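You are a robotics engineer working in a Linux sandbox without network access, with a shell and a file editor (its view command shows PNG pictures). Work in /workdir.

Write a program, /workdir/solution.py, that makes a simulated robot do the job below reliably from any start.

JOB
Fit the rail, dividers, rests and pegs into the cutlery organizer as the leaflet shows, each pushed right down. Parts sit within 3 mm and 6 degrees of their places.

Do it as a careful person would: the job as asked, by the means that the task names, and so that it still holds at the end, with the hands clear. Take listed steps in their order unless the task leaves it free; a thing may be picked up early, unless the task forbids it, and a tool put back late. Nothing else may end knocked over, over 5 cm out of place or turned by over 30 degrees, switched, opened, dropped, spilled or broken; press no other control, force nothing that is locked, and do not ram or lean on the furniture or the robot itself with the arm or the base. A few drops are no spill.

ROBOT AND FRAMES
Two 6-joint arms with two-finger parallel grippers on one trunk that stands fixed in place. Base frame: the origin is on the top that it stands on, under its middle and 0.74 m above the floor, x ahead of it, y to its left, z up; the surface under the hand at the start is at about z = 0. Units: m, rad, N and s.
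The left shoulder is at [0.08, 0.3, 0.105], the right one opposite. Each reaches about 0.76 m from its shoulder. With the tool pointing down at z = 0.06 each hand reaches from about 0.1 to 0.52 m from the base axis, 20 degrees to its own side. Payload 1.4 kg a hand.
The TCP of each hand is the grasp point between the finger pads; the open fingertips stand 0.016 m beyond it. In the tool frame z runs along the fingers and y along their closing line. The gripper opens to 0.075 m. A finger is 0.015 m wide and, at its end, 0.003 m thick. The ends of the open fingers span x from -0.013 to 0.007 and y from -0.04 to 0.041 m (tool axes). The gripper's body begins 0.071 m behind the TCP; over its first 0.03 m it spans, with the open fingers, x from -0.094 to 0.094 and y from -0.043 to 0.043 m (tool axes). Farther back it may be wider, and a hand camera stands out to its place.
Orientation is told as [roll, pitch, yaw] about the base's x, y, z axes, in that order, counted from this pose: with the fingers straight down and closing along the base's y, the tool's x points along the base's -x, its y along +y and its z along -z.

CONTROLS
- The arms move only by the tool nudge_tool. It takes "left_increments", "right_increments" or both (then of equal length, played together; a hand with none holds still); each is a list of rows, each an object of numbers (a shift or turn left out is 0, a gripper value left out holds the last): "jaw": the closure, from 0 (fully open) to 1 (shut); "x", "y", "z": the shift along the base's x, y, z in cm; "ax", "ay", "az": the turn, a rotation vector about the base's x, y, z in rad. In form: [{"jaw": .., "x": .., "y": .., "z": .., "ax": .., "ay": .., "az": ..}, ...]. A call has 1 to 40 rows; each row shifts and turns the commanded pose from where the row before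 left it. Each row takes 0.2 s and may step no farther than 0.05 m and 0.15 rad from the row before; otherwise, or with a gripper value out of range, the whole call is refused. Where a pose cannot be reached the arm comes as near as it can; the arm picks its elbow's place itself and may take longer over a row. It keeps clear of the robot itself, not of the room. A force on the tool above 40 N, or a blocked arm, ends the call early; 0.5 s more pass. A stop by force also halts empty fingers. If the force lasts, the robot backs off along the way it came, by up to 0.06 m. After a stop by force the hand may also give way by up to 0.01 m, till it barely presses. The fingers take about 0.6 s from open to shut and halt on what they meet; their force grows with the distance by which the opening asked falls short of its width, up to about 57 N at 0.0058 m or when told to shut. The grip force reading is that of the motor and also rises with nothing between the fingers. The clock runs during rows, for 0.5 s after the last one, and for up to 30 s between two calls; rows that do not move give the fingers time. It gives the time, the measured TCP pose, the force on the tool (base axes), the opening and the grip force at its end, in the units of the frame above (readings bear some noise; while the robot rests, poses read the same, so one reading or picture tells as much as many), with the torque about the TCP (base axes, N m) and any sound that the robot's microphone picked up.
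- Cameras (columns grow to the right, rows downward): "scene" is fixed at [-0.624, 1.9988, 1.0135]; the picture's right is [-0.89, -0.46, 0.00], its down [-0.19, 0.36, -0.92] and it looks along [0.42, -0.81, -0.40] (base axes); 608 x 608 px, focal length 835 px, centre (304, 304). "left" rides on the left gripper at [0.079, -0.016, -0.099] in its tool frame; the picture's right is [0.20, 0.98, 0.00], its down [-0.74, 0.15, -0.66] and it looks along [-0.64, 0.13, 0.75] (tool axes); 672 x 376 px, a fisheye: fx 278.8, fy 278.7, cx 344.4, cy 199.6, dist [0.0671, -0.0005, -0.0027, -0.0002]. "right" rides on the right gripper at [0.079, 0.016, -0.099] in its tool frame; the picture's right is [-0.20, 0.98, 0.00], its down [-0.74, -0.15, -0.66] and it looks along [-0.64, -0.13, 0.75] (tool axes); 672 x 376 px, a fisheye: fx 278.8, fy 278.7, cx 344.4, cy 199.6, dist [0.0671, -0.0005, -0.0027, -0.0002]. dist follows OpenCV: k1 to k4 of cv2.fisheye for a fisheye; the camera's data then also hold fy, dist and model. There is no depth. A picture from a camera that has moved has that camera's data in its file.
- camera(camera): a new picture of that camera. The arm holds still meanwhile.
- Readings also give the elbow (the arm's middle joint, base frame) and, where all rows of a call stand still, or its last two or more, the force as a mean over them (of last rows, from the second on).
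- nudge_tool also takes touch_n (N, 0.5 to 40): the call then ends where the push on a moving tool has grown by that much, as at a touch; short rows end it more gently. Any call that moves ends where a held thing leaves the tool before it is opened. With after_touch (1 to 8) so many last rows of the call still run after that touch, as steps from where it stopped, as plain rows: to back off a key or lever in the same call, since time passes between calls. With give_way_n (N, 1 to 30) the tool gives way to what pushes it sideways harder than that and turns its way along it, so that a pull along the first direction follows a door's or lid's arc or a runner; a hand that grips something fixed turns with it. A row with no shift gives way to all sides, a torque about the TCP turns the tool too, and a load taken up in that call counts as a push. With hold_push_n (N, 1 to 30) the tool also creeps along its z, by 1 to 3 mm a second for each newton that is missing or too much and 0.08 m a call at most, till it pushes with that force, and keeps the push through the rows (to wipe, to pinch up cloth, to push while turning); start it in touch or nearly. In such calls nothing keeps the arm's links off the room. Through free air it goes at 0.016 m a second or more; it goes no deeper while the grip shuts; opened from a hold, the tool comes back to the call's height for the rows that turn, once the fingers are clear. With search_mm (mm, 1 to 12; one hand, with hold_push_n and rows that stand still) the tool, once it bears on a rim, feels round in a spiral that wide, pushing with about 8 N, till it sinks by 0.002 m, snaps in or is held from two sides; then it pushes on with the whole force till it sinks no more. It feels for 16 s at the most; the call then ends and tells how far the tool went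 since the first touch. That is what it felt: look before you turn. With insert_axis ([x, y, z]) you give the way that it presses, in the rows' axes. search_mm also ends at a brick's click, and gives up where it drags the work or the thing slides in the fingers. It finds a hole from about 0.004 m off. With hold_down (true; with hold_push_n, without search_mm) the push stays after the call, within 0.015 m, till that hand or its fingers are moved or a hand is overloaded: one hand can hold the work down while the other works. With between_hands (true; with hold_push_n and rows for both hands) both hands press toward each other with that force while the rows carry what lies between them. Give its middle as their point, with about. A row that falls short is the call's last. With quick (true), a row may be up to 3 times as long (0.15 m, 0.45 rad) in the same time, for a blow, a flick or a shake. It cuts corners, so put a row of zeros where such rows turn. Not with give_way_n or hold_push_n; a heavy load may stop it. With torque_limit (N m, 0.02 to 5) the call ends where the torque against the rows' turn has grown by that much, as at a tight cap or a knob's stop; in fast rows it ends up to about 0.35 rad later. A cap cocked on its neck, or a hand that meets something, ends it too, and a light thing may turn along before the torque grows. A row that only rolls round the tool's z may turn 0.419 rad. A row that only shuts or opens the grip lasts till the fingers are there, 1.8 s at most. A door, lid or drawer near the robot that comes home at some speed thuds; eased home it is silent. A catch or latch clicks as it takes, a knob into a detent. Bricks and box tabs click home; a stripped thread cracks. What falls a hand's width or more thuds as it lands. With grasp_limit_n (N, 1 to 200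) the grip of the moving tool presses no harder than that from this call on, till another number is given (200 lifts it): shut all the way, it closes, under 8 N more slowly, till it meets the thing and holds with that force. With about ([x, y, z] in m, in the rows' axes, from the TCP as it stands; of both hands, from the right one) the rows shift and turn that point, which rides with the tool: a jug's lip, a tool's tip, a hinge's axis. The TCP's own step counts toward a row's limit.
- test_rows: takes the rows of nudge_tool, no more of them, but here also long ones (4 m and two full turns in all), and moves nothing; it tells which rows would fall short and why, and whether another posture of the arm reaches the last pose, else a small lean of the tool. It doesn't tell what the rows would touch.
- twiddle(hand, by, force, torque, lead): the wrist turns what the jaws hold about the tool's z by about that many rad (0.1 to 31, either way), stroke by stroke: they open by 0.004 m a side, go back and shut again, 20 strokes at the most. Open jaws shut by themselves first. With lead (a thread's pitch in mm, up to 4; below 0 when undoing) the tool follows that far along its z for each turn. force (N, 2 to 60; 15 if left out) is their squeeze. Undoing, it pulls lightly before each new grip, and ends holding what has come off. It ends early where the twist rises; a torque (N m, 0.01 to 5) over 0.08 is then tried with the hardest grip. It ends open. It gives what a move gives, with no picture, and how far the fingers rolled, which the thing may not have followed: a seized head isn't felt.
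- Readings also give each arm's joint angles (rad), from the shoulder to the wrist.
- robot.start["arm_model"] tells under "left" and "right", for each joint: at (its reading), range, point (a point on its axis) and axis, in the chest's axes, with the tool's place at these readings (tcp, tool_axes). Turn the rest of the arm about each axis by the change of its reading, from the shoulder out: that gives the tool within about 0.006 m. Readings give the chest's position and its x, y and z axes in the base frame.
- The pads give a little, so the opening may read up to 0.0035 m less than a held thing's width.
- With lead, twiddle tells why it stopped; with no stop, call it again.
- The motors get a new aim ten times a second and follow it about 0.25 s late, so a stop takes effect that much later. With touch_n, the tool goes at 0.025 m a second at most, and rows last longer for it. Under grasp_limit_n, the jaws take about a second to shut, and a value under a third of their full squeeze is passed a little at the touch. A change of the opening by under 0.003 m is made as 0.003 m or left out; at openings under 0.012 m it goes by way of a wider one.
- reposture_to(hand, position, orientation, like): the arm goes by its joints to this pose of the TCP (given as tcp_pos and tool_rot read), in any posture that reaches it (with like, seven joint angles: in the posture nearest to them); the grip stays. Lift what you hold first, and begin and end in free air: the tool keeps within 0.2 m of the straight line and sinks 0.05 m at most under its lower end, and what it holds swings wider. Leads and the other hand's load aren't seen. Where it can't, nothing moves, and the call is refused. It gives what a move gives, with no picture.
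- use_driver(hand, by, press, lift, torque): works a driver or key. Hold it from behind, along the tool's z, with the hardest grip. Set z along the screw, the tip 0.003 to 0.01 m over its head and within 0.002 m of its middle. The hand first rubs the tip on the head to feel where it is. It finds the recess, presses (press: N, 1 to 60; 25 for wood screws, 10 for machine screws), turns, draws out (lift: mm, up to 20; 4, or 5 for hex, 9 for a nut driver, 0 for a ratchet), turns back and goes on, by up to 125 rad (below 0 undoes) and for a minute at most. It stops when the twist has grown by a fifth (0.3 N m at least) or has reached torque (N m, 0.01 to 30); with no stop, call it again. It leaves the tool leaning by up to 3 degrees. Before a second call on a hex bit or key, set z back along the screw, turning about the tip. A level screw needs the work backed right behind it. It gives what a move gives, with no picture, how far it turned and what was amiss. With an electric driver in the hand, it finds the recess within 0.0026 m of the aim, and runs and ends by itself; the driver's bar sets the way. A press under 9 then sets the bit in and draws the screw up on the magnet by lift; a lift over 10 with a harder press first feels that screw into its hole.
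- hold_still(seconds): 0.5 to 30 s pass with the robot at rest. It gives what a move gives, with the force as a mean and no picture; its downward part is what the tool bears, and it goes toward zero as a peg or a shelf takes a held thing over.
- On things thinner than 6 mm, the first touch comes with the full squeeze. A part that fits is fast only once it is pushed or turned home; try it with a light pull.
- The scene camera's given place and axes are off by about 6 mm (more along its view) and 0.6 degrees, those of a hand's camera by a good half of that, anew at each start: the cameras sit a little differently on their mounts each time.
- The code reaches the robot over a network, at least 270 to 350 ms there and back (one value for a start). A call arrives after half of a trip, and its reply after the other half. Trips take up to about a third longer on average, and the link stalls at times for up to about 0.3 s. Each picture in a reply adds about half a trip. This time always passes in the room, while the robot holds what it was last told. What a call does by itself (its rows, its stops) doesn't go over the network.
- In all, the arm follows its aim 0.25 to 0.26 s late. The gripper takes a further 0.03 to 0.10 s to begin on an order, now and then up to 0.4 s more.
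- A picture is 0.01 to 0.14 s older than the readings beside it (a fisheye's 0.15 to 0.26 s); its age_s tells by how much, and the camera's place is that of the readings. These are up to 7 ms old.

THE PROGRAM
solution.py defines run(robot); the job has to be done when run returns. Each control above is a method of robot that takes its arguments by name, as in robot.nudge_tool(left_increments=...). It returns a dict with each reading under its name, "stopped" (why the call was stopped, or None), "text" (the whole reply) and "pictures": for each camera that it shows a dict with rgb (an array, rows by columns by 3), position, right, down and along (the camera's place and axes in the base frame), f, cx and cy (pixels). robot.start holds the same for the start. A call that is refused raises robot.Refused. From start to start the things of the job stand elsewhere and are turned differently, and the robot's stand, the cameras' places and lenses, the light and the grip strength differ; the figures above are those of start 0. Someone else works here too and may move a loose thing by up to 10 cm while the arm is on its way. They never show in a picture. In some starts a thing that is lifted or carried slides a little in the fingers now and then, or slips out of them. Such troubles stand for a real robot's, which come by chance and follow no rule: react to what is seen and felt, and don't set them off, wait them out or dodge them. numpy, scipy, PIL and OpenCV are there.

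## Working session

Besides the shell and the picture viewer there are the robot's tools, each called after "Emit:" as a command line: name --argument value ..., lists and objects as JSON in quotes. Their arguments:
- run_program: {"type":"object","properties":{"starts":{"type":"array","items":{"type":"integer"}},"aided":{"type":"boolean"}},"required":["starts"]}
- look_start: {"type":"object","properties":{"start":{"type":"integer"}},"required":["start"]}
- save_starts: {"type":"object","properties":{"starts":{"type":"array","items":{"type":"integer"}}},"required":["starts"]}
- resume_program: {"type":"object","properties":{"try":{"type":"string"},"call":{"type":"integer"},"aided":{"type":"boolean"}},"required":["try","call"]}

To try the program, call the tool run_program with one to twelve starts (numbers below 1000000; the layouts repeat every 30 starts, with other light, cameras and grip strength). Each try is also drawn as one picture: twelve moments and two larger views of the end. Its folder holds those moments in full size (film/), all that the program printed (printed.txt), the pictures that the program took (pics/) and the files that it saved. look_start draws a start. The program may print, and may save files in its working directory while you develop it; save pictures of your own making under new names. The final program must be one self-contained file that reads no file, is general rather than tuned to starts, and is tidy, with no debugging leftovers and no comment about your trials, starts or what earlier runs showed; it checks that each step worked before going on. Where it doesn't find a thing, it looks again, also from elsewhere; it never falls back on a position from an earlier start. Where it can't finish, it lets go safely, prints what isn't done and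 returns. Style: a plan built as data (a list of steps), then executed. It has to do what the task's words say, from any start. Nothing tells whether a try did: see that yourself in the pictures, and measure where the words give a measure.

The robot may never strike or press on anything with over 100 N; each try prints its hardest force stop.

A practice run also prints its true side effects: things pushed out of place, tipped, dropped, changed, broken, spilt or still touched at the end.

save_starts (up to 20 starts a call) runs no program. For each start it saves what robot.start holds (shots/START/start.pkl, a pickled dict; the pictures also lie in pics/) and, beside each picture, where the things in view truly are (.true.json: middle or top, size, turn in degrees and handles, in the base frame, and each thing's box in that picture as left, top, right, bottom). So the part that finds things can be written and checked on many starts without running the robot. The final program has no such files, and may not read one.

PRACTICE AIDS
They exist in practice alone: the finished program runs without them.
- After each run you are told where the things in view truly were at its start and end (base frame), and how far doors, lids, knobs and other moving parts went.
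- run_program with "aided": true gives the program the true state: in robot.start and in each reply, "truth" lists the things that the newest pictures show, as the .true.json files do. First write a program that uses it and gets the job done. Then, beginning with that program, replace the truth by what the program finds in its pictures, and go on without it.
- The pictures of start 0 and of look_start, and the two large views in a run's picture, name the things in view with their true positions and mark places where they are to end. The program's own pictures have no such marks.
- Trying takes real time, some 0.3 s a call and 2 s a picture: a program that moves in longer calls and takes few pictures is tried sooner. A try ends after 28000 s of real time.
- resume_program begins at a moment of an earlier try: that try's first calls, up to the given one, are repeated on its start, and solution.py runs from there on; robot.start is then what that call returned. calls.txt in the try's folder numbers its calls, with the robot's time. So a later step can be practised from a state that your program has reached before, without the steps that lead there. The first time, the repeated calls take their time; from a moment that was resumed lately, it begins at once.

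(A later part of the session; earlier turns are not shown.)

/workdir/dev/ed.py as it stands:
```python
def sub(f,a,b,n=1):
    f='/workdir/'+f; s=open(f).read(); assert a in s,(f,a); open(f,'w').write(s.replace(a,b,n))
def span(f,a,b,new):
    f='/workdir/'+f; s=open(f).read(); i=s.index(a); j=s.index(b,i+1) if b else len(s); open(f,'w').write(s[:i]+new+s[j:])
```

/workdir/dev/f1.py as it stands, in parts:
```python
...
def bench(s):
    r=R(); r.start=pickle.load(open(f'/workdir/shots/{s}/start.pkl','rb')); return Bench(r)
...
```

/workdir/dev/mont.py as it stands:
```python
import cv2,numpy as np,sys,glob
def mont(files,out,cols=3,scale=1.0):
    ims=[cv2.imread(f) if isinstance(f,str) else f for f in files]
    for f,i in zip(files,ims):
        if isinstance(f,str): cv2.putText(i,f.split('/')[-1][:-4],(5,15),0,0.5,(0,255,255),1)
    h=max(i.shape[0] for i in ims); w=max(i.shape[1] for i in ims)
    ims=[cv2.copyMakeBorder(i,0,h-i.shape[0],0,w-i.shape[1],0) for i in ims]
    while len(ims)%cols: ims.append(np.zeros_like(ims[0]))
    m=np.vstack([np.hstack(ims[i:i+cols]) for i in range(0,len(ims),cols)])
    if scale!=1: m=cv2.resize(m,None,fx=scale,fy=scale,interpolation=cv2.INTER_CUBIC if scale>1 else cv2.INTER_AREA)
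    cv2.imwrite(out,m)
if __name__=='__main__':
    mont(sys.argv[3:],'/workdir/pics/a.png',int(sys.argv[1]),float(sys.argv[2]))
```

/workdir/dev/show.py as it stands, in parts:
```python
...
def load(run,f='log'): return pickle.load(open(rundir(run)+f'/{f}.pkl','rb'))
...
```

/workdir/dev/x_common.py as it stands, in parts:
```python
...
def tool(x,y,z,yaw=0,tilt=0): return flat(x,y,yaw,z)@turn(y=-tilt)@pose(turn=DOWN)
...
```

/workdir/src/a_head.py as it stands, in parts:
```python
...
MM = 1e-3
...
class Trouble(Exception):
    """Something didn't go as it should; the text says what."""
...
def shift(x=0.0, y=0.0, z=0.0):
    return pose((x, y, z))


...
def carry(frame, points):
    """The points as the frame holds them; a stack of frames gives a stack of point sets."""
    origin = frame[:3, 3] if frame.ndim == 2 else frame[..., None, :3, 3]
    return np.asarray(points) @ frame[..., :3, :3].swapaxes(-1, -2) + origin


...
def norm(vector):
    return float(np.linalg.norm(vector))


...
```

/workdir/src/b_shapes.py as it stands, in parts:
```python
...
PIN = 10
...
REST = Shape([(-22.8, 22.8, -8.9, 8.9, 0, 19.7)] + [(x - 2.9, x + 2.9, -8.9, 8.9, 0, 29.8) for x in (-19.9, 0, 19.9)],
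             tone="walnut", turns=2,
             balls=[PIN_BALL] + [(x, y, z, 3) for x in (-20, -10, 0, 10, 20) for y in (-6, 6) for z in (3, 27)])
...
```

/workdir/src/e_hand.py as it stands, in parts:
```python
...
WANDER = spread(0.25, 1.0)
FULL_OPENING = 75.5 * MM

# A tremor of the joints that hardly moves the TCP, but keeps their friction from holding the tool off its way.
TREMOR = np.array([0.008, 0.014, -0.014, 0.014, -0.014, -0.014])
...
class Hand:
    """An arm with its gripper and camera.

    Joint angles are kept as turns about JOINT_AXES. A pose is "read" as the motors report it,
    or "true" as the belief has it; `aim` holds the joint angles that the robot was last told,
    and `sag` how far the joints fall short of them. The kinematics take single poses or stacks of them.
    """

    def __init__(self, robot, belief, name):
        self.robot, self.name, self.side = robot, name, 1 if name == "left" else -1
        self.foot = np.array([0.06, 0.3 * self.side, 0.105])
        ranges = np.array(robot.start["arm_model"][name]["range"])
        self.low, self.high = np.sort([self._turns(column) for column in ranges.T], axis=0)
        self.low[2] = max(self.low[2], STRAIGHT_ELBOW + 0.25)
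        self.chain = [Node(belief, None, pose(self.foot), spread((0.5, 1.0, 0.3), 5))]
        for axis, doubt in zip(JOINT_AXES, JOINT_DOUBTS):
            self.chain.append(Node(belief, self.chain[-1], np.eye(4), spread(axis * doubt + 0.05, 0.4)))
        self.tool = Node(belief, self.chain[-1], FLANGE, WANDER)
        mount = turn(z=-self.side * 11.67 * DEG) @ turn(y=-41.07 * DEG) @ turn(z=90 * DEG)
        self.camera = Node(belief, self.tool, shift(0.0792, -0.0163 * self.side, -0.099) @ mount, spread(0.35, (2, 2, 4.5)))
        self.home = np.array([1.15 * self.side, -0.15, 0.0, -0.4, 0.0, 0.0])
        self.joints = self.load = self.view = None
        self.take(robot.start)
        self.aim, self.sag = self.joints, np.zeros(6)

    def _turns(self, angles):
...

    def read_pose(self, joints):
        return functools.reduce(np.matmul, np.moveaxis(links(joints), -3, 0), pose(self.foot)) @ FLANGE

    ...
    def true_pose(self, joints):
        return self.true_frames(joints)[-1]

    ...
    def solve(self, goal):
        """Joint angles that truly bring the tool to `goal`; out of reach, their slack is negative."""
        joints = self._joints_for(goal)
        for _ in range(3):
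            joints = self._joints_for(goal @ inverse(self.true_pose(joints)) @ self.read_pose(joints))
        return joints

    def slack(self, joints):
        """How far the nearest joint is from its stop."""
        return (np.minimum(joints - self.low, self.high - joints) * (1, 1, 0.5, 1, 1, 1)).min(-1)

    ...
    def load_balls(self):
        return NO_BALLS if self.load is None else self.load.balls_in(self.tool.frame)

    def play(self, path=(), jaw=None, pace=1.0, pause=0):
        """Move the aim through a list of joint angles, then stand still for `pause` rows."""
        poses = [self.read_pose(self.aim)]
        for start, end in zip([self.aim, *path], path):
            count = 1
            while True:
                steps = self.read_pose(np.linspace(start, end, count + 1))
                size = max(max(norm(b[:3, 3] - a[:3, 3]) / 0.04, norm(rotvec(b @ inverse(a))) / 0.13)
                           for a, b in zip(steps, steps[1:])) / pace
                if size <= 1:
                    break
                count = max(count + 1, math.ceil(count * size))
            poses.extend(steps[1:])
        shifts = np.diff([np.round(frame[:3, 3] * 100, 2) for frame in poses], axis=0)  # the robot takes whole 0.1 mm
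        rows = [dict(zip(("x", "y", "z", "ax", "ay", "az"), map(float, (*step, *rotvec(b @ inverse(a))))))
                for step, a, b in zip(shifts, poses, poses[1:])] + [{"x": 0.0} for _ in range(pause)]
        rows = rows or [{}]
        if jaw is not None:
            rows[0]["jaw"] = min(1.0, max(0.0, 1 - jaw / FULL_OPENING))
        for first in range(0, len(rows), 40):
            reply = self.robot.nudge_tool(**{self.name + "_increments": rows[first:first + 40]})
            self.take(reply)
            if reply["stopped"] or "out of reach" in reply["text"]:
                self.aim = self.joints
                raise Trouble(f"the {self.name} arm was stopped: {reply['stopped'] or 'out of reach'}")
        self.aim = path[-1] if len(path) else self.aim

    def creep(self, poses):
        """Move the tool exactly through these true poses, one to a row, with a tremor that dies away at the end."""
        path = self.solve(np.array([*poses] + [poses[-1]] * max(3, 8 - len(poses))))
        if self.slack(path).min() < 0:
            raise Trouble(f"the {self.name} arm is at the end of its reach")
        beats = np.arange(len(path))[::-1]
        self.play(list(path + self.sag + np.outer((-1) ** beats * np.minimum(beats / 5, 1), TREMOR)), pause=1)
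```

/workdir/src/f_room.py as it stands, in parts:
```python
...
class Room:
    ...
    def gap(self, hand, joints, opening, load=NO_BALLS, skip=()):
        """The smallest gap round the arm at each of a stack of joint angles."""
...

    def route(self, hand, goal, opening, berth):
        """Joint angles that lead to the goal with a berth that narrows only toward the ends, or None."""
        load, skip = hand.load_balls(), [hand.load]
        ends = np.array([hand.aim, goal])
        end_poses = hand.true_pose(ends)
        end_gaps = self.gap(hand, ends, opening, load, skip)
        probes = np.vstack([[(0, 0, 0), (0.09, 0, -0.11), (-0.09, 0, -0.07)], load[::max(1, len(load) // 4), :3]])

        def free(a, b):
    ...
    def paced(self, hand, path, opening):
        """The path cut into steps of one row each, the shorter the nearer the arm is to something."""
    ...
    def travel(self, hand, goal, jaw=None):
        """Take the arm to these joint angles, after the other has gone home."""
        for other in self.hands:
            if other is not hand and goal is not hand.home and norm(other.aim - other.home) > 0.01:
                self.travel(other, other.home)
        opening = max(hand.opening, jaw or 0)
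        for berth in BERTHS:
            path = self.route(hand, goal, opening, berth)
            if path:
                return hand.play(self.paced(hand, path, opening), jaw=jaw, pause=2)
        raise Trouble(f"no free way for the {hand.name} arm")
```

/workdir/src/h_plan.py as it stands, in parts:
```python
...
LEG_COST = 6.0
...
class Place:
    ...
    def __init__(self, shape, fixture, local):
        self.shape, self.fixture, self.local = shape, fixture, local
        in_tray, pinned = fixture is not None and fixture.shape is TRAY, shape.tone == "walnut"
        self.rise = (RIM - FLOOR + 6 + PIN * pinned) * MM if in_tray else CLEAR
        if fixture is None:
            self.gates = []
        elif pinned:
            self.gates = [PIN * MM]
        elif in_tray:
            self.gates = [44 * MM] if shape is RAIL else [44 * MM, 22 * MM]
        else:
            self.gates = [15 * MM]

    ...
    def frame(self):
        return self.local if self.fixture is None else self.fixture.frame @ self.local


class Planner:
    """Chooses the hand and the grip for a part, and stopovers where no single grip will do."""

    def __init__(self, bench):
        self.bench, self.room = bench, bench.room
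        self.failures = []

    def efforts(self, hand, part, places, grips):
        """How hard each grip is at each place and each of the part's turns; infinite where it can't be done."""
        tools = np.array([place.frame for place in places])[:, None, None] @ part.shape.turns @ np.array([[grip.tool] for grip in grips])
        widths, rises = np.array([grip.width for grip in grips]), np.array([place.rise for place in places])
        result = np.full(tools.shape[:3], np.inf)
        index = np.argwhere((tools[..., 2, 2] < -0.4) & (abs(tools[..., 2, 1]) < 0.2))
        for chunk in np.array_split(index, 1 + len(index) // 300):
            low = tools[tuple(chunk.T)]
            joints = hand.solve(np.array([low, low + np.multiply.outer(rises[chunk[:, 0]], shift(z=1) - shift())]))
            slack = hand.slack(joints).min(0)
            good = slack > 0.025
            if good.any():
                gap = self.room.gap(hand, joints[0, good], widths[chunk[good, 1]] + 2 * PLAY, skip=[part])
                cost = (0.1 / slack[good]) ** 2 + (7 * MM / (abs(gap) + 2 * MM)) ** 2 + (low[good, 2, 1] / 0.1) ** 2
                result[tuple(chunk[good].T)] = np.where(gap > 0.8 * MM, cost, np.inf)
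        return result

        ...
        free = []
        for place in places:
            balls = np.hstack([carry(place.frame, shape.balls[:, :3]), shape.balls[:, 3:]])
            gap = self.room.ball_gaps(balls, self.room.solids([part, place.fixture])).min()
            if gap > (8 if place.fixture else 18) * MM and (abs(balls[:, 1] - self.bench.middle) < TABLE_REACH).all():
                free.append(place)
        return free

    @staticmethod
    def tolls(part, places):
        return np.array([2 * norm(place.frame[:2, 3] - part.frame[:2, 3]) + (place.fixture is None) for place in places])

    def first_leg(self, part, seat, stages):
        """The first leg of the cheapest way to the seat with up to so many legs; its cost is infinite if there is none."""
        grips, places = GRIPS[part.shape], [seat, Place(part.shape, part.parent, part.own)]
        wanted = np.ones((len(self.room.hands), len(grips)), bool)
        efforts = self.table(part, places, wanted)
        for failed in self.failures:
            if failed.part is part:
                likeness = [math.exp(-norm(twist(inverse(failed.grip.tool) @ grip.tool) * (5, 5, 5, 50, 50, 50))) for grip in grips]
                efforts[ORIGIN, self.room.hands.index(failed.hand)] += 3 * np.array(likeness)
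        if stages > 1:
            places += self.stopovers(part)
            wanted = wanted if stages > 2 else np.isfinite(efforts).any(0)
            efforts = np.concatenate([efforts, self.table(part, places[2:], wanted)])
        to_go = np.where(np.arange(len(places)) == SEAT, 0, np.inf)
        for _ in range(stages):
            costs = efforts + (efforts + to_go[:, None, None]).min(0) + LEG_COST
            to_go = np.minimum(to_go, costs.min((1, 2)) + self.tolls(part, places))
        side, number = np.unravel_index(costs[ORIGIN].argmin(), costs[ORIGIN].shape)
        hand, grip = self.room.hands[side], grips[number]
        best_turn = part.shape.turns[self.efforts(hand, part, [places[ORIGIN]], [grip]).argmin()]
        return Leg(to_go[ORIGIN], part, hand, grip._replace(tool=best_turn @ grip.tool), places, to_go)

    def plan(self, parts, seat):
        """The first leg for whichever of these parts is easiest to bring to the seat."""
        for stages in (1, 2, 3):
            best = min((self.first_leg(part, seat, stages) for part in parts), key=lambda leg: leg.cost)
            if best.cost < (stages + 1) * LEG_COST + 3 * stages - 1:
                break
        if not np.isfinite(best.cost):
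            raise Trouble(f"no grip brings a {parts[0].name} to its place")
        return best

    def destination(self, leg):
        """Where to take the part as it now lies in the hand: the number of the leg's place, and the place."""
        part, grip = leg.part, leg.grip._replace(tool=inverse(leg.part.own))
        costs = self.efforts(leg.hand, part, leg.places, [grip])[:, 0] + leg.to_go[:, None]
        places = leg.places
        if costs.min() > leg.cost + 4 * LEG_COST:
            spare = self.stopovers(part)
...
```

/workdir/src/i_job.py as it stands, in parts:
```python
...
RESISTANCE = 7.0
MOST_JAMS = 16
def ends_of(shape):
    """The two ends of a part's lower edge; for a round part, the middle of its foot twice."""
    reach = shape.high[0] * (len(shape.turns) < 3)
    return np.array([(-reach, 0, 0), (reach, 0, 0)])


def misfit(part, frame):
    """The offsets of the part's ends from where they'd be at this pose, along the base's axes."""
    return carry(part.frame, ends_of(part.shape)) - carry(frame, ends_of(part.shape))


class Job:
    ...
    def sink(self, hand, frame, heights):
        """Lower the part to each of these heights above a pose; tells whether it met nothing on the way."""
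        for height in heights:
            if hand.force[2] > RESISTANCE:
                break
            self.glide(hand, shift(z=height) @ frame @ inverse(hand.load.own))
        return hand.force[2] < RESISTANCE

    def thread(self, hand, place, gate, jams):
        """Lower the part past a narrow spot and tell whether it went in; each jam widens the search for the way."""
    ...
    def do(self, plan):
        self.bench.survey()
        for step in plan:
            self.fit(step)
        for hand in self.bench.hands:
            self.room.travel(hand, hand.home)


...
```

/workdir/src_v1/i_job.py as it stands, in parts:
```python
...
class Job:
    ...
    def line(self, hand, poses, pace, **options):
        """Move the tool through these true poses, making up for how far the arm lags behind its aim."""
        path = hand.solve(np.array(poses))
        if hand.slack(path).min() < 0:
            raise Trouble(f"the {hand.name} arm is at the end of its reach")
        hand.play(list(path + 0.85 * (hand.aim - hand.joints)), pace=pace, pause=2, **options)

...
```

```bash
cd /workdir; cat src/i_job.py; cat dev/trace.py dev/tr.sh dev/mk.sh dev/ed.py
```

```text
# ---------------------------------------------------------------- the job

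Step = collections.namedtuple("Step", "name shape x y yaw")

# The leaflet's steps: what goes where in the organizer (mm, degrees).
PLAN = ([Step("cross rail", RAIL, 0, RAIL_Y, 0)]
        + [Step(f"long divider {k}", LONG_DIVIDER, x, 0, 90) for k, x in enumerate(SLOTS[:3], 1)]
        + [Step(f"short divider {k}", SHORT_DIVIDER, x, RAIL_Y + 25.5, 90) for k, x in enumerate(SLOTS[3:], 1)]
        + [Step(f"rest {k}", REST, x, y, 0) for k, (x, y) in enumerate(REST_HOLES, 1)]
        + [Step(f"peg {k}", PEG, *GRID[hole], 0)
           for k, hole in enumerate(((0, 1), (0, 2), (1, 0), (1, 3), (2, 0), (2, 3)), 1)])

MOVES_PER_STEP = 30
RESISTANCE = 7.0
MOST_JAMS = 16


def ends_of(shape):
    """The two ends of a part's lower edge; for a round part, the middle of its foot twice."""
    reach = shape.high[0] * (len(shape.turns) < 3)
    return np.array([(-reach, 0, 0), (reach, 0, 0)])


def misfit(part, frame):
    """The offsets of the part's ends from where they'd be at this pose, along the base's axes."""
    return carry(part.frame, ends_of(part.shape)) - carry(frame, ends_of(part.shape))


class Job:
    """Carries out the plan, part by part. `leg` is the carry under way, `lost` what has to be looked for."""

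    def __init__(self, robot):
        self.bench = Bench(robot)
        self.room, self.planner = self.bench.room, Planner(self.bench)
        self.fitted, self.lost, self.leg = {}, [], None

    # Small moves near the work.

    def glide(self, hand, goal):
        """Move straight up or down to a pose, after the short way sideways."""
        start = hand.tool.frame[2, 3] - goal[2, 3]
        hand.creep([shift(z=z) @ goal for z in np.linspace(start, 0, 2 + int(abs(start) / 0.007))[1:]])

    def settle(self, hand, goal, tolerance):
        """Glide to a pose and correct by the readings, till the load or the tool is this near or meets something."""
        points = carry(hand.load.own, ends_of(hand.load.shape)) if hand.load else np.zeros((1, 3))
        for _ in range(4):
            self.glide(hand, goal)
            if norm(hand.force) > RESISTANCE:
                return
            hand.sag += np.clip(0.6 * (hand.aim - hand.joints - hand.sag), -0.005, 0.005)
            offsets = (carry(hand.tool.frame, points) - carry(goal, points)) * (1, 1, 0.5)
            if np.linalg.norm(offsets, axis=1).max() < tolerance:
                return

    def rise(self, hand, height):
        """Move the aim straight to this height over the tool, or as far as the arm can."""
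        aim = hand.true_pose(hand.aim)
        way = hand.tool.frame[2, 3] + height - aim[2, 3]
        path = hand.solve(np.array([shift(z=z) for z in np.linspace(0, way, 2 + int(abs(way) / 0.008))[1:]]) @ aim)
        hand.play(list(itertools.takewhile(lambda joints: hand.slack(joints) > 0, path)), pace=0.3, pause=1)

    def arrive(self, hand, goal, heights, jaw=None):
        """Travel to the greatest of these heights above a tool pose that the arm reaches with ease."""
        options = hand.solve(np.array([shift(z=height) for height in heights]) @ goal)
        self.room.travel(hand, options[np.flatnonzero(hand.slack(options) > 0.04).max(initial=0)], jaw)

    # Picking up.

    def hover(self, leg):
        """Bring the open fingers over the part, by sight, and give the tool's pose for the grip."""
        part, hand, bench = leg.part, leg.hand, self.bench
        self.arrive(hand, part.frame @ leg.grip.tool, CLEAR + np.arange(4) * 4 * MM, leg.grip.width + 2 * PLAY)
        for _ in range(4):
            view = bench.picture(hand)
            bench.see_ground(view, part.parent)
            loose = spread((0, 0, 4), (4, 4, 0), level(part.frame))
            if not bench.see(view, part, loose, least=0.3 if part.parent else 0.45):
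                raise Lost(part)
            goal = part.frame @ leg.grip.tool
            if norm((goal - hand.tool.frame)[:2, 3]) < 6 * MM:
                return goal
            self.glide(hand, shift(z=CLEAR) @ goal)
        raise Trouble(f"the hand doesn't come to rest over the {part.name}")

    def pick(self, leg):
        part, hand, grip, fixture = leg.part, leg.hand, leg.grip, leg.part.parent
        goal = self.hover(leg)
        self.settle(hand, goal, 1.2 * MM)
        if hand.tool.frame[2, 3] > goal[2, 3] + 5 * MM:
            raise Trouble(f"the fingers don't get round the {part.name}")
        hand.play(jaw=0)
        if not -4 * MM < hand.opening - grip.width < 2 * MM:
            hand.play(jaw=grip.width + 2 * PLAY)
            raise Lost(part)
        view = self.bench.picture(hand)
        if fixture:
            self.bench.see(view, fixture)
        offset = twist(inverse(hand.tool.frame) @ part.frame @ grip.tool) * (0, 1, 0, 1, 0, 1)
        doubt = spread((0.3, 0.5, 0.25), (0.7, 0.25, 0.7), grip.tool) * (1 if fixture else 4)
        part.put(hand.tool, untwist(offset) @ inverse(grip.tool), doubt)
        hand.load, self.leg = part, leg
        self.see_load(view)
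        self.rise(hand, leg.places[ORIGIN].rise)
        self.see_load(self.bench.picture(hand))
        slid = twist(part.own @ grip.tool)
        if norm(slid[3:]) > 10 * MM or norm(slid[:3]) > 15 * DEG:
            leg.to_go[:] += 2 * LEG_COST * (np.arange(len(leg.places)) != ORIGIN)

    def check_load(self, hand):
        """Make sure that the fingers still hold their part."""
        if hand.load and hand.opening < self.leg.grip.width - 4.5 * MM:
            part, hand.load, self.leg = hand.load, None, None
            part.put(None, part.frame, SNUG)
            raise Lost(part)

    def see_load(self, view):
        """Measure how the part lies in the fingers, between which it may have slid or swivelled."""
        self.check_load(view.hand)
        pads = inverse(view.hand.load.own)
        upsets = spread((0, 2, 0), (1.5, 0, 1.5), pads), spread((0, 8, 0), (5, 0, 8), pads)
        return self.bench.see(view, view.hand.load, *upsets, least=0.35)

    # Setting down.

    def watch(self, hand, place):
        """Take a picture of the part over its place, and give its offsets from there."""
        view = self.bench.picture(hand)
        self.bench.see_ground(view, place.fixture)
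        self.see_load(view)
        return misfit(hand.load, place.frame)

    def aim(self, hand, place, height):
        """Bring the part to this height above its place, and line it up by sight."""
        for _ in range(5):
            offsets = self.watch(hand, place)
            aside, low = np.linalg.norm(offsets[:, :2], axis=1).max(), offsets[:, 2].min()
            if max(aside, 0.4 * abs(offsets[:, 2] - height).max()) < (2.5 if place.fixture else 6) * MM:
                return
            over = shift(z=max(height, low) if aside > 8 * MM else height) @ place.frame
            self.settle(hand, over @ inverse(hand.load.own), 1.5 * MM)

    def sink(self, hand, frame, heights):
        """Lower the part to each of these heights above a pose; tells whether it met nothing on the way."""
        for height in heights:
            if hand.force[2] > RESISTANCE:
                break
            self.glide(hand, shift(z=height) @ frame @ inverse(hand.load.own))
        return hand.force[2] < RESISTANCE

    def thread(self, hand, place, gate, jams):
        """Lower the part past a narrow spot and tell whether it went in; each jam widens the search for the way."""
        part, pinned = hand.load, place.shape.tone == "walnut"
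        aside = (0.85 if pinned else 0.4) * MM * math.sqrt(jams)
        frame = place.frame @ shift(aside * math.cos(2.4 * jams), aside * math.sin(2.4 * jams), 0)
        frame = shift(z=gate) @ frame
        self.settle(hand, shift(z=3 * MM) @ frame @ inverse(part.own), 0.8 * MM)
        beats = np.arange(16 + 2 * min(jams, 6))
        swell = (0.4 + 0.15 * min(jams, 6)) * MM * np.minimum(1, np.minimum(beats + 1, beats[::-1]) / 3)
        waves = swell[:, None] * np.sin(np.outer(beats, (1.1, 1.5, 0.7)) + self.bench.random.uniform(0, 2 * math.pi, 3))
        lever = max(part.shape.high[0], 0.1)
        hand.creep([shift(z=z) @ frame @ flat(x, y, sway / lever) @ inverse(part.own)
                    for (x, y, sway), z in zip(waves, np.linspace(2, -2.5, len(beats)) * MM)])
        if not self.sink(hand, frame, np.array([-4.5, -6.5] if pinned else [-5, -9]) * MM):
            return False
        return pinned or self.watch(hand, place)[:, 2].max() < gate - 4.5 * MM

    def insert(self, hand, place):
        """Thread the part through the place's gates and push it home."""
        gates, jams = list(place.gates), 0
        self.aim(hand, place, (gates or [4 * MM])[0] + 4 * MM)
        while gates:
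            if self.thread(hand, place, gates[0], jams):
                del gates[0]
                continue
            jams += 1
            if jams == MOST_JAMS:
                raise Trouble(f"the {hand.load.name} won't go in")
            gates = gates if jams % 4 else list(place.gates)
            self.rise(hand, (gates[0] + 4 * MM if jams % 4 else place.rise) - misfit(hand.load, place.frame)[:, 2].min())
            self.aim(hand, place, gates[0] + 4 * MM)
        self.sink(hand, place.frame, np.arange(1, -8, -2) * MM)
        self.rise(hand, 1 * MM)
        if self.watch(hand, place)[:, 2].max() > (3.5 if place.fixture else 6) * MM:
            raise Trouble(f"the {hand.load.name} won't go right down")

    def release(self, hand, place):
        """Let go of the part, and check that it stays."""
        part, width = hand.load, self.leg.grip.width
        held = part.frame
        hand.play(jaw=width + 2 * PLAY)
        hand.load = self.leg = None
        if place.fixture:
            part.put(place.fixture, place.local, PLAY_IN_SEAT[part.shape])
        else:
            rest = flat(*held[:2, 3], yaw_of(held @ inverse(place.local))) @ shift(*-place.local[:2, 3]) @ place.local
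            part.put(None, rest, spread((0.2, 0.2, 1.5), (1.5, 1.5, 0.2), level(rest)))
        self.rise(hand, CLEAR)
        view = self.bench.picture(hand)
        self.bench.see_ground(view, place.fixture, strict=False)
        if not self.bench.see(view, part, least=0.35):
            raise Lost(part)

    def put(self, leg):
        """Take the held part to the best place that is left for it; tells whether that was its seat."""
        hand = leg.hand
        number, place = self.planner.destination(leg)
        leg.to_go[number:number + 1] += 0.7 * LEG_COST
        self.arrive(hand, place.frame @ inverse(leg.part.own), place.rise + np.arange(7) * 4 * MM)
        self.insert(hand, place)
        self.release(hand, place)
        return number == SEAT

    # The steps.

    def back_off(self):
        """Lift the hands out of whatever they are close to."""
        for hand in self.bench.hands:
            for _ in range(3):
                if self.room.gap(hand, hand.joints, hand.opening, hand.load_balls(), [hand.load]) < 6 * MM:
                    self.rise(hand, CLEAR / 2)

    def seat(self, step):
        return Place(step.shape, self.bench.tray, flat(step.x * MM, step.y * MM, step.yaw * DEG, FLOOR * MM))

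    def fit(self, step):
        """Bring a part to the step's seat, dealing with whatever goes wrong on the way."""
        spare = [thing for thing in self.bench.things if thing.shape is step.shape and thing not in self.fitted.values()]
        leg = trouble = None
        for _ in range(MOVES_PER_STEP):
            try:
                for hand in self.bench.hands:
                    self.check_load(hand)
                if trouble:
                    self.back_off()
                trouble = None
                if self.lost:
                    self.bench.find(self.lost[-1], leg.places[:2] if leg else [])
                    self.lost.pop()
                elif not self.leg:
                    leg = self.planner.plan(spare, self.seat(step))
                    self.pick(leg)
                elif self.put(leg):
                    self.fitted[step] = leg.part
                    return
            except Trouble as error:
                trouble = error
                self.planner.failures += [leg] if leg else []
                if isinstance(error, Lost) and error.thing not in self.lost:
                    self.lost.append(error.thing)
        raise trouble or Trouble("it takes too many moves")

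    def do(self, plan):
        self.bench.survey()
        for step in plan:
            self.fit(step)
        for hand in self.bench.hands:
            self.room.travel(hand, hand.home)


def run(robot):
    Job(robot).do(PLAN)


# ---- development trace (not part of the final program)
import pickle, time, traceback
np.set_printoptions(precision=1,suppress=True,linewidth=200)
LOG=[]; MOVES=[]; STATE=dict(bench=None,calls=0,t=0,truth=None)
OUT=open('trace.txt','w')
def say(*a): print('[%d t%.0f p%d]'%(STATE['calls'],STATE['t'],len(LOG)-1),*a,flush=True,file=OUT)
class Spy:
    def __init__(s,r): s.r=r; s.start=r.start; s.Refused=r.Refused; STATE['truth']=r.start.get('truth')
    def __getattr__(s,n):
        f=getattr(s.r,n)
        def g(**k):
            STATE['calls']+=1; o=f(**k); STATE['t']=o.get('time',STATE['t']); STATE['truth']=o.get('truth',STATE['truth'])
            if o.get('stopped') or 'sound' in o.get('text',''): say('STOP/SOUND',o.get('stopped'),[l for l in o['text'].split('\n') if not l.startswith(('left_','right_','chest','time'))][:4])
            return o
        return g
def snap(b,h): return dict(mount=h.camera.own,cam=h.camera.frame,things=[(t.name,t.frame) for t in b.things])
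_picture=Bench.picture
def picture(s,h,reply=None):
    v=_picture(s,h,reply); STATE['bench']=s
    LOG.append(dict(hand=h.name,jpg=cv2.imencode('.png',v.rgb.astype(np.uint8))[1],data=dict(f=v.focal[0],fy=v.focal[1],cx=v.centre[0],cy=v.centre[1],dist=v.dist,position=v.given[:3,3],right=v.given[:3,0],down=v.given[:3,1],along=v.given[:3,2]),opening=h.opening,joints=h.joints,truth=STATE['truth'],fits=[],call=STATE['calls'],load=s.things.index(h.load) if h.load else None,**snap(s,h)))
    v.entry=LOG[-1]; return v
Bench.picture=picture
_fit=Bench.fit
def fit(s,v,t,upset=0):
    f=_fit(s,v,t,upset); f.view=v; f.guess=s.belief.relation(v.hand.camera,t)[0]
    v.entry['fits'].append(dict(thing=s.things.index(t),guess=f.guess,frame=f.frame,doubt=f.news[1],support=f.support,count=f.count,cost=f.cost,wide=np.ndim(upset)>0,parents=[s.things.index(u.parent) if u.parent in s.things else None for u in s.things],**snap(s,v.hand))); return f
Bench.fit=fit
_accept=Bench.accept
def accept(s,t,f,least):
    ok=_accept(s,t,f,least); d=twist(inverse(f.guess)@f.frame)
    say('   fit %s %.2f n%d c%.0f'%(t.name,f.support,f.count,f.cost),np.r_[d[3:]*1000,np.degrees(d[:3])],'WIDE' if np.ndim(f.upset) else '','' if ok else 'REJECT')
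    f.view.entry.update(snap(s,f.view.hand)); return ok
Bench.accept=accept
_play=Hand.play
def play(s,path=(),**k):
    before=s.joints
    try: _play(s,path,**k)
    finally: MOVES.append(dict(hand=s.name,before=before,path=np.array(path),aim=s.aim,joints=s.joints,force=s.force,opening=s.opening,call=STATE['calls'],load=s.load.name if s.load else None))
Hand.play=play
def traced(cls,name,fmt=lambda *a,**k:''):
    f=getattr(cls,name)
    def g(s,*a,**k):
        say(name,fmt(*a,**k))
        try: return f(s,*a,**k)
        except Trouble as e: say('TROUBLE in',name,e); raise
    setattr(cls,name,g)
traced(Bench,'find_fixture',lambda t,h:'%s %s'%(t.name,h[:2,3]*1000)); traced(Bench,'find_part',lambda t,n:'%s %s'%(t.name,n*1000)); traced(Bench,'examine',lambda t,n:n*1000)
_fp=Bench.footprint
def fp(s,v,t):
    r=_fp(s,v,t); say('   footprint %s %.2f'%(t.name,r[0]),r[1][:2,3]*1000,'%.0f'%(yaw_of(r[1])/DEG)); return r
Bench.footprint=fp
def off(h,place): return (misfit(h.load,place.frame)@place.frame[:3,:3]*1000).ravel()
traced(Job,'fit',lambda st:'=========== '+st.name)
traced(Job,'pick',lambda l:'%s %s cost %.1f at %s tool %s tilt %.2f'%(l.part.name,l.hand.name,l.cost,l.part.frame[:3,3]*1000,l.grip.tool[:3,3]*1000,math.acos(-l.grip.tool[2,2])))
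traced(Job,'insert',lambda h,p:'%s %s'%(p.fixture.name if p.fixture else None,p.frame[:3,3]*1000))
def after(cls,name,fmt):
    f=getattr(cls,name)
    def g(s,*a,**k):
        r=f(s,*a,**k); say(name,fmt(s,r,*a,**k)); return r
    setattr(cls,name,g)
after(Job,'watch',lambda s,r,h,p:'%s F%s w%.1f'%(off(h,p),h.force,h.opening*1000))
after(Job,'thread',lambda s,r,h,p,g,k:'gate %.0f jams %d read %s F%s %s'%(g*1000,k,off(h,p),h.force,'ok' if r else 'JAM'))
after(Job,'sink',lambda s,r,h,p,g:'read %s F%s sag %s'%((misfit(h.load,p)@p[:3,:3]*1000).ravel(),h.force,h.sag*1000))
after(Job,'pick',lambda s,r,l:'done, slid %s w%.1f'%(twist(l.part.own@l.grip.tool)*[57,57,57,1000,1000,1000],l.hand.opening*1000))
after(Planner,'destination',lambda s,r,l:'%d %s %s'%(r[0],r[1].fixture.name if r[1].fixture else None,r[1].frame[:3,3]*1000))
traced(Job,'put'); traced(Bench,'find',lambda t,p:t.name); traced(Job,'back_off'); traced(Planner,'plan')
_back=Job.back_off
def back(s):
    STATE['troubles']=STATE.get('troubles',0)+1
    if STATE['troubles']>LIMIT: raise RuntimeError('development limit')
    _back(s)
Job.back_off=back; LIMIT=8
def dump():
    pickle.dump(LOG,open('log.pkl','wb')); pickle.dump(MOVES,open('moves.pkl','wb'))
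    for t in STATE['bench'].things: say('END',t.name,(carry(t.frame,(t.shape.low+t.shape.high)/2)*1000),'yaw %.1f tilt %.1f'%(yaw_of(t.frame)/DEG,math.acos(min(1,t.frame[2,2]))/DEG))
    print('cpu %.0f'%time.process_time(),'pictures',len(LOG),'troubles',STATE.get('troubles',0),'jams',open('trace.txt').read().count('JAM'))
_run=run
def run(robot):
    try: _run(Spy(robot))
    except Exception as e: say(traceback.format_exc()); print('CRASH',repr(e))
    finally: dump()
#!/bin/bash
# tr.sh RUN_START from-pattern lines
f=/workdir/runs/${1%_*}_start${1#*_}/trace.txt
grep -v "footprint\|   fit .*[^T]$\|\] put $\|\] plan $\|TROUBLE in put\| sink " $f | grep -v "^ *File\|^   [^f]*$\|^    \|END" | awk "/$2/{p=1} p" | head -${3:-40} | sed 's/  */ /g; s/\[ /[/g; s/ t[0-9]* p/ p/' | cut -c1-${4:-150}
#!/bin/bash
# usage: dev/mk.sh [experiment.py]
cd /workdir; cat src/*.py $1 > solution.py; python3 -m py_compile solution.py && wc -l solution.py
def sub(f,a,b,n=1):
    f='/workdir/'+f; s=open(f).read(); assert a in s,(f,a); open(f,'w').write(s.replace(a,b,n))
def span(f,a,b,new):
    f='/workdir/'+f; s=open(f).read(); i=s.index(a); j=s.index(b,i+1) if b else len(s); open(f,'w').write(s[:i]+new+s[j:])
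```

```bash
cd /workdir; ls runs | tail -8; ls runs/017_start9 | head -20; head -c 1500 runs/017_start9/printed.txt; echo; tail -3 runs/017_start12/calls.txt | cut -c1-300; cat dev/show.py dev/lib.py | head -80; du -sh runs; df -h /workdir | tail -1
```

```text
013_start9
014_start12
015_start12
016_start12
017_start1
017_start12
017_start2
017_start9
calls.txt
film
film.png
log.pkl
moves.pkl
pics
printed.txt
solution.py
trace.txt
cpu 55 pictures 153 troubles 3 jams 1

366 868.4 s nudge_tool
367 868.7 s camera
368 870.9 s nudge_tool
from lib import *
SH={'organizer':TRAY,'rack':RACK,'board':BOARD,'rail':RAIL,'long divider':LONG_DIVIDER,'short divider':SHORT_DIVIDER,'peg':PEG,'rest':REST}
def rundir(run): return '/workdir/runs/%s_start%s'%tuple(run.split('_'))
def load(run,f='log'): return pickle.load(open(rundir(run)+f'/{f}.pkl','rb'))
def pic(e):
    d=dict(e['data'],rgb=cv2.imdecode(e['jpg'],1)); p=Picture(d); p.cover_gripper(e['mount'],e['opening']); return p
class N: pass
def view(e,cam=None):
    h=N(); h.camera=N(); h.camera.own=e['mount']; h.camera.frame=e['cam'] if cam is None else cam; h.opening=e['opening']
    return View(h,dict(e['data'],rgb=cv2.imdecode(e['jpg'],1)))
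def draw(L,i,k=1.3,crop=None,lines=True):
    e=L[i]; p=pic(e); C=inverse(e['cam'])
    al=[(SH[n],C@f) for n,f in e['things'] if f[2,3]>-0.5]
    return overlay(p,[(s,f,(0,255,0) if j<3 else(0,0,255),C[:3,2],al[:j]+al[j+1:]) for j,(s,f) in enumerate(al)] if lines else [],k=k,crop=crop,label=str(i))
def model_of(f):
    T=f['things']; k=f['thing']; return [(SH[T[k][0]],I4)]+[(SH[n],inverse(T[k][1])@g) for (n,g),p in zip(T,f['parents']) if p==k]
def screens_of(f):
    T=f['things']; k=f['thing']; C=inverse(f['cam']); return [(SH[n],C@g) for j,((n,g),p) in enumerate(zip(T,f['parents'])) if j!=k and p!=k]
def backing(e,f,k=1.0,crop=None,label=''):
    p=pic(e); C=inverse(f['cam']); c=Contour(p,model_of(f),f['frame'],C[:3,2],screens_of(f),900)
    im=overlay(p,[],k=k)
    if len(c.places)>=12:
        px,nr,_=c.at(f['frame']); off,cl=p.find_edges(px,nr,c.signed,c.layer,1.2); s=np.minimum(2*cl,1)*np.exp(-0.5*(off/0.6)**2)
        for (u,v),q,sg in zip((px+0.5)*k-0.5,s,c.signed): cv2.circle(im,(int(round(u)),int(round(v))),1,(0,255,0) if q>0.5 else (0,0,255) if sg else (255,0,255),-1)
    if crop: x0,y0,x1,y1=[int(v*k) for v in crop]; im=im[y0:y1,x0:x1].copy()
    cv2.putText(im,'%s %.2f n%d'%(label,f['support'],f['count']),(5,15),0,0.5,(0,255,255),1); return im
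if __name__=='__main__':
    L=load(sys.argv[1]); print(len(L))
    k=float(sys.argv[2]); crop=eval(os.environ.get('CROP','None'))
    one=lambda i: backing(L[int(i.split(':')[0])],L[int(i.split(':')[0])]['fits'][int(i.split(':')[1])],k,crop,i) if ':' in i else draw(L,int(i.rstrip('r')),k,crop,not i.endswith('r'))
    mont([one(i) for i in sys.argv[3:]],'/workdir/pics/a.png',int(os.environ.get('COLS',2)))
import sys,glob,pickle,json,time,os
import numpy as np,cv2
np.set_printoptions(precision=3,suppress=True,linewidth=170)
for _f in sorted(glob.glob('/workdir/src/*.py')): exec(compile(open(_f).read(),_f,'exec'))
sys.path.insert(0,'/workdir/dev')
from mont import mont
def loadpic(f):
    j=json.load(open(f[:-4]+'.json')); j['rgb']=cv2.imread(f)[...,::-1]; return Picture(j)
def overlay(pic,items,k=1.5,gamma=0.75,crop=None,label=None):
    im=(255*(pic.rgb[...,::-1]/255.)**gamma).astype(np.uint8); im=np.ascontiguousarray(im)
    cs,_=cv2.findContours(pic.blind,cv2.RETR_LIST,cv2.CHAIN_APPROX_NONE); cv2.drawContours(im,cs,-1,(160,80,0),1)
    im=cv2.resize(im,None,fx=k,fy=k,interpolation=cv2.INTER_CUBIC)
    for it in items:
        shape,frame,col=it[:3]; up=it[3] if len(it)>3 else frame[:3,2]; scr=it[4] if len(it)>4 else ()
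        c=Contour(pic,shape if isinstance(shape,list) else [(shape,np.eye(4))],frame,up,scr,700)
        for (u,v),sg in zip((pic.project(carry(frame,c.places))+0.5)*k-0.5,c.signed):
            cv2.circle(im,(int(round(u)),int(round(v))),1 if k>=2 else 0,col,-1)
            if k<2: im[int(round(v)):int(round(v))+2,int(round(u))]=col
    if crop: x0,y0,x1,y1=[int(v*k) for v in crop]; im=im[y0:y1,x0:x1].copy()
    if label: cv2.putText(im,label,(5,15),0,0.5,(0,255,255),1)
    return im
def ortho(pic,frame,org,ex,ey,xr,yr,res=0.4,grid=10,gamma=0.75):
    """rectify on a plane of the object frame (mm)"""
    xs=np.arange(xr[0],xr[1],res); ys=np.arange(yr[1],yr[0],-res)
    X,Y=np.meshgrid(xs,ys); P=(np.array(org)+X[...,None]*np.array(ex)+Y[...,None]*np.array(ey))*MM
    m=pic.project(carry(frame,P)).astype(np.float32)
    im=cv2.remap(np.ascontiguousarray((255*(pic.rgb[...,::-1]/255.)**gamma).astype(np.uint8)),m[...,0],m[...,1],cv2.INTER_CUBIC)
    for x in np.arange(np.ceil(xr[0]/grid),xr[1]/grid)*grid:
        u=int(round((x-xr[0])/res))
        if round(x/grid)%2==0: cv2.putText(im,'%d'%round(x),(u-12,12),0,0.35,(0,255,255))
        for y in np.arange(np.ceil(yr[0]/grid),yr[1]/grid)*grid:
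            cv2.circle(im,(u,int(round((yr[1]-y)/res))),1,(0,0,255),-1)
    for y in np.arange(np.ceil(yr[0]/grid),yr[1]/grid)*grid:
        if round(y/grid)%2==0: cv2.putText(im,'%d'%round(y),(0,int(round((yr[1]-y)/res))+4),0,0.35,(0,255,255))
    return im

I4=np.eye(4)
def tune(build,v0,views,sig=3.0,reaches=(5,4,3,2.5,2,1.5,1.5),names=None,start=None):
    """build(v)->model; views: list of [pic, frame, doubt, up, screens]; refines v and the frames"""
    from scipy.spatial import cKDTree
    v=np.array(v0,float); n=len(v); G=[w[1].copy() for w in views]
    for w,f in zip(views,start or []): w[1]=f
    for reach in reaches:
        M=build(v); Ms=[build(v+1e-3*np.eye(n)[k]) for k in range(n)]
        A=np.diag(np.ones(n)/np.array(sig)**2); b=-A@(v-v0); keep=[]; sup=[]
        for w,g in zip(views,G):
            pic,fr,D,up,scr=w[:5]
            c=Contour(pic,M,fr,up,scr,900)
            if len(c.places)<12: keep.append(None); continue
1.4G	runs
/dev/vda        252G  3.0G   79G   4% /
```

```bash
cd /workdir/dev; cat > e1.py <<'EOF'
from ed import *
f='src/e_hand.py'
sub(f,'''or "true" as the belief has it; `aim` holds the joint angles that the robot was last told,
    and `sag` how far the joints fall short of them. The kinematics take single poses or stacks of them.''',
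'''or "true" as the belief has it. The robot is told only steps, and its soft joints sag, so `aim`
    holds the angles at which the arm would now rest in free air, and is trimmed by the readings.
    The kinematics take single poses or stacks of them.''')
sub(f,'''        self.aim, self.sag = self.joints, np.zeros(6)
''','''        self.reset_aim()
''')
sub(f,'''    def read_pose(self, joints):''','''    def reset_aim(self):
        self.aim, self.trim = self.joints, np.zeros(6)

    def trim_aim(self):
        """Take in what the arm falls short by in free air; the limit keeps an unseen contact from building up."""
        step = np.clip(self.trim + 0.6 * (self.joints - self.aim), -MOST_TRIM, MOST_TRIM) - self.trim
        self.aim, self.trim = self.aim + step, self.trim + step

    def read_pose(self, joints):''')
sub(f,'''                self.aim = self.joints
                raise''','''                self.reset_aim()
                raise''')
sub(f,'path + self.sag + np.outer','path + np.outer')
sub(f,'''FULL_OPENING = 75.5 * MM
''','''FULL_OPENING = 75.5 * MM
MOST_TRIM = 0.02
''')
f='src/f_room.py'
sub(f,'norm(other.aim - other.home) > 0.01','norm(other.aim - other.home) > 0.12')
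sub(f,'''                return hand.play(self.paced(hand, path, opening), jaw=jaw, pause=2)
''','''                hand.play(self.paced(hand, path, opening), jaw=jaw, pause=2)
                return hand.reset_aim()
''')
sub(f,'''    def route(self, hand, goal, opening, berth):''','''    def gap_now(self, hand):
        return self.gap(hand, hand.joints, hand.opening, hand.load_balls(), [hand.load])

    def route(self, hand, goal, opening, berth):''')
f='src/h_plan.py'
sub(f,'''            self.gates = [PIN * MM]
''','''            self.gates = [44 * MM, PIN * MM] if in_tray and shape is REST else [PIN * MM]
''')
sub(f,'''        self.failures = []
''','''        self.failures = {hand: [] for hand in bench.hands}
''')
sub(f,'''                result[tuple(chunk[good].T)] = np.where''','''                for failed in self.failures[hand]:
                    cost += LEG_COST * np.exp(-(((low[good] - failed) * (2, 2, 2, 50)) ** 2).sum((1, 2)))
                result[tuple(chunk[good].T)] = np.where''')
span(f,'        for failed in self.failures:\n            if failed.part','        if stages > 1:','')
sub(f,'''"""Chooses the hand and the grip for a part, and stopovers where no single grip will do."""''',
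'''"""Chooses the hand and the grip for a part, and stopovers where no single grip will do.

    It shuns tool poses like those in `failures`, at which something has gone wrong.
    """''')
f='src/i_job.py'
span(f,'    def glide(','    # Picking up.','''    @staticmethod
    def stages(hand, start, end):
        """Heights from start to end, one to a row; a loaded hand goes slowly, so as to keep to its line."""
        return np.linspace(start, end, 2 + int(abs(end - start) / ((2 if hand.load else 4) * MM)))[1:]

    def glide(self, hand, goal):
        """Move straight up or down to a pose, after the short way sideways."""
        hand.creep([shift(z=z) @ goal for z in self.stages(hand, hand.tool.frame[2, 3] - goal[2, 3], 0)])

    def settle(self, hand, goal, tolerance):
        """Glide to a pose and correct by the readings, till the load or the tool is this near or meets something."""
        points = carry(hand.load.own, ends_of(hand.load.shape)) if hand.load else np.zeros((1, 3))
        for _ in range(4):
            self.glide(hand, goal)
            if norm(hand.force) > RESISTANCE or (hand.load and self.room.gap_now(hand) < 1 * MM):
                return
            hand.trim_aim()
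            offsets = (carry(hand.tool.frame, points) - carry(goal, points)) * (1, 1, 0.5)
            if np.linalg.norm(offsets, axis=1).max() < tolerance:
                return

    def rise(self, hand, height):
        """Move the aim straight to this height over the tool, or as far as the arm can."""
        aim = hand.true_pose(hand.aim)
        heights = self.stages(hand, 0, hand.tool.frame[2, 3] + height - aim[2, 3])
        path = hand.solve(np.array([shift(z=z) for z in heights]) @ aim)
        hand.play(list(itertools.takewhile(lambda joints: hand.slack(joints) > 0, path)), pace=0.3, pause=1)

    def arrive(self, hand, goal, heights, jaw=None):
        """Travel to the greatest of these heights above a tool pose that the arm reaches with ease."""
        self.venture = hand, goal
        options = hand.solve(np.array([shift(z=height) for height in heights]) @ goal)
        self.room.travel(hand, options[np.flatnonzero(hand.slack(options) > 0.04).max(initial=0)], jaw)

''')
sub(f,'''self.fitted, self.lost, self.leg = {}, [], None''','''self.fitted, self.lost, self.leg, self.venture = {}, [], None, None''')
sub(f,'''    """Carries out the plan, part by part. `leg` is the carry under way, `lost` what has to be looked for."""''',
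'''    """Carries out the plan, part by part.

    `leg` is the carry under way, `venture` the hand and tool pose last tried, `lost` what has to be looked for.
    """''')
span(f,'        self.aim(hand, place, (gates or','        self.sink(hand, place.frame, np.arange','''        self.aim(hand, place, (gates or [4 * MM])[0] + 4 * MM)
        while gates:
            if self.thread(hand, place, gates[0], jams):
                del gates[0]
            else:
                jams += 1
                if jams == MOST_JAMS:
                    raise Trouble(f"the {hand.load.name} won't go in")
                gates = gates if jams % 4 else list(place.gates)
                self.rise(hand, (gates[0] + 4 * MM if jams % 4 else place.rise) - misfit(hand.load, place.frame)[:, 2].min())
            if gates:
                self.aim(hand, place, gates[0] + 4 * MM)
''')
sub(f,'''> (3.5 if place.fixture else 6) * MM:''','''> (3.5 if place.fixture and place.shape.tone == "wood" else 5.5) * MM:''')
sub(f,'''        leg.to_go[number:number + 1] += 0.7 * LEG_COST
''','')
sub(f,'''if self.room.gap(hand, hand.joints, hand.opening, hand.load_balls(), [hand.load]) < 6 * MM:''','''if self.room.gap_now(hand) < 6 * MM:''')
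sub(f,'''                self.planner.failures += [leg] if leg else []
''','''                if self.venture:
                    self.planner.failures[self.venture[0]].append(self.venture[1])
                    self.venture = None
''')
f='dev/trace.py'
sub(f,"F%s sag %s","F%s trim %s"); sub(f,"h.sag*1000","h.trim*1000")
sub(f,"if o.get('stopped') or 'sound' in o.get('text','')","if o.get('stopped') or 'sound' in o.get('text','') or 'out of reach' in o.get('text','')")
EOF
python3 e1.py; cd ..; dev/mk.sh dev/trace.py; cat dev/m1.py; grep -n "rail" runs/017_start1/trace.txt | sed -n 1,30p | cut -c1-150
```

```text
1782 solution.py
from show import *
M=load(sys.argv[1],'moves')
a,b=int(sys.argv[2]),int(sys.argv[3])
np.set_printoptions(precision=1,suppress=True,linewidth=200)
class R: start=pickle.load(open('/workdir/shots/0/start.pkl','rb'))
H={n:Hand(R,Belief(),n) for n in HANDS}
for m in M:
    if a<=m['call']<=b:
        h=H[m['hand']]; A=h.read_pose(m['aim']); J=h.read_pose(m['joints'])
        print(m['call'],m['hand'][0],len(m['path']),'lag',(m['aim']-m['joints'])*1000,'moved',(m['joints']-m['before'])*1000,'aim',A[:3,3]*1000,'at',J[:3,3]*1000,'F',m['force'])
35:[35 t142 p14] fit =========== cross rail
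37:[35 t142 p14] pick rail left cost 6.8 at [360.2 678.4   6.1] tool [-27.   0.  35.] tilt 0.35
39:[38 t152 p15]    fit rail 0.71 n251 c0 [-0.1 -0.   0.  -0.  -0.1 -0. ]  
41:[41 t157 p16]    fit rail 0.76 n178 c5 [-0.9  0.   0.1  0.1  0.9 -0.2]  
42:[43 t160 p17]    fit rail 0.85 n178 c12 [ 0.5  0.2 -0.5  0.1 -0.2  0. ]  
48:[45 t168 p18]    fit rail 0.53 n179 c1 [ 0.1  0.1 -0.1 -0.   0.  -0. ]  
51:[48 t174 p19]    fit rail 0.43 n118 c2 [ 0.1  0.2 -0.3 -0.   0.1  0. ]  
54:[50 t177 p20]    fit rail 0.50 n158 c5 [-6.2  0.1 14.3 -0.   1.  -0. ] WIDE 
57:[55 t188 p21]    fit rail 0.58 n157 c1 [-0.1  0.1  0.2 -0.  -0.1  0. ]  
60:[60 t199 p22]    fit rail 0.63 n131 c2 [ 0.   0.1  0.2  0.  -0.1  0. ]  
64:[68 t221 p23]    fit rail 0.38 n148 c10 [ 2.   0.1  4.7  0.  -5.6  0. ] WIDE 
68:[70 t223 p24]    fit rail 0.63 n149 c2 [-0.3  0.1  0.5  0.  -0.2 -0. ]  
71:[75 t234 p25]    fit rail 0.48 n150 c1 [-0.   0.1  0.1  0.  -0.  -0. ]  
74:[80 t245 p26]    fit rail 0.48 n149 c0 [ 0.   0.   0.1 -0.  -0.1 -0. ]  
77:[85 t256 p27]    fit rail 0.48 n149 c0 [-0.   0.1  0.1  0.  -0.   0. ]  
80:[87 t260 p28]    fit rail 0.48 n149 c0 [-0.   0.   0.1 -0.  -0.   0. ]  
84:[99 t292 p29]    fit rail 0.37 n98 c1 [-0.1  0.1  0.  -0.   0.  -0. ]  
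95:[104 t300 p30]    fit rail 0.46 n99 c2 [-0.1  0.1  0.  -0.   0.  -0. ]  
98:[109 t311 p31]    fit rail 0.57 n150 c2 [ 0.   0.1  0.  -0.   0.  -0. ]  
101:[114 t322 p32]    fit rail 0.49 n150 c2 [ 0.   0.1  0.  -0.   0.  -0. ]  
104:[119 t333 p33]    fit rail 0.49 n148 c0 [-0.  0.  0.  0. -0. -0.]  
107:[124 t344 p34]    fit rail 0.44 n148 c1 [ 0.  -0.1  0.   0.  -0.   0. ]  
112:[137 t377 p35]    fit rail 0.41 n151 c10 [ 1.9  0.   4.3 -0.  -5.8  0. ] WIDE 
115:[142 t388 p36]    fit rail 0.60 n177 c9 [  2.5  -0.2 -20.7  -0.    0.4   0. ] WIDE 
118:[146 t397 p37]    fit rail 0.58 n178 c1 [-0.2 -0.1 -0.3 -0.   0.1  0. ] WIDE 
122:[152 t413 p38]    fit rail 0.47 n120 c1 [ 0.3 -0.  -0.1 -0.  -0.1 -0. ]  
127:[158 t426 p39]    fit rail 0.65 n139 c2 [ 0.5  0.1 -0.1 -0.   0.6 -0. ] WIDE 
130:[161 t430 p40]    fit rail 0.55 n274 c3 [ 0.3 -0.6 -0.   0.   0.  -0.1]  
574:[551 t1343 p148] END rail [265.3 302.9  37.4] yaw 91.8 tilt 0.1
```

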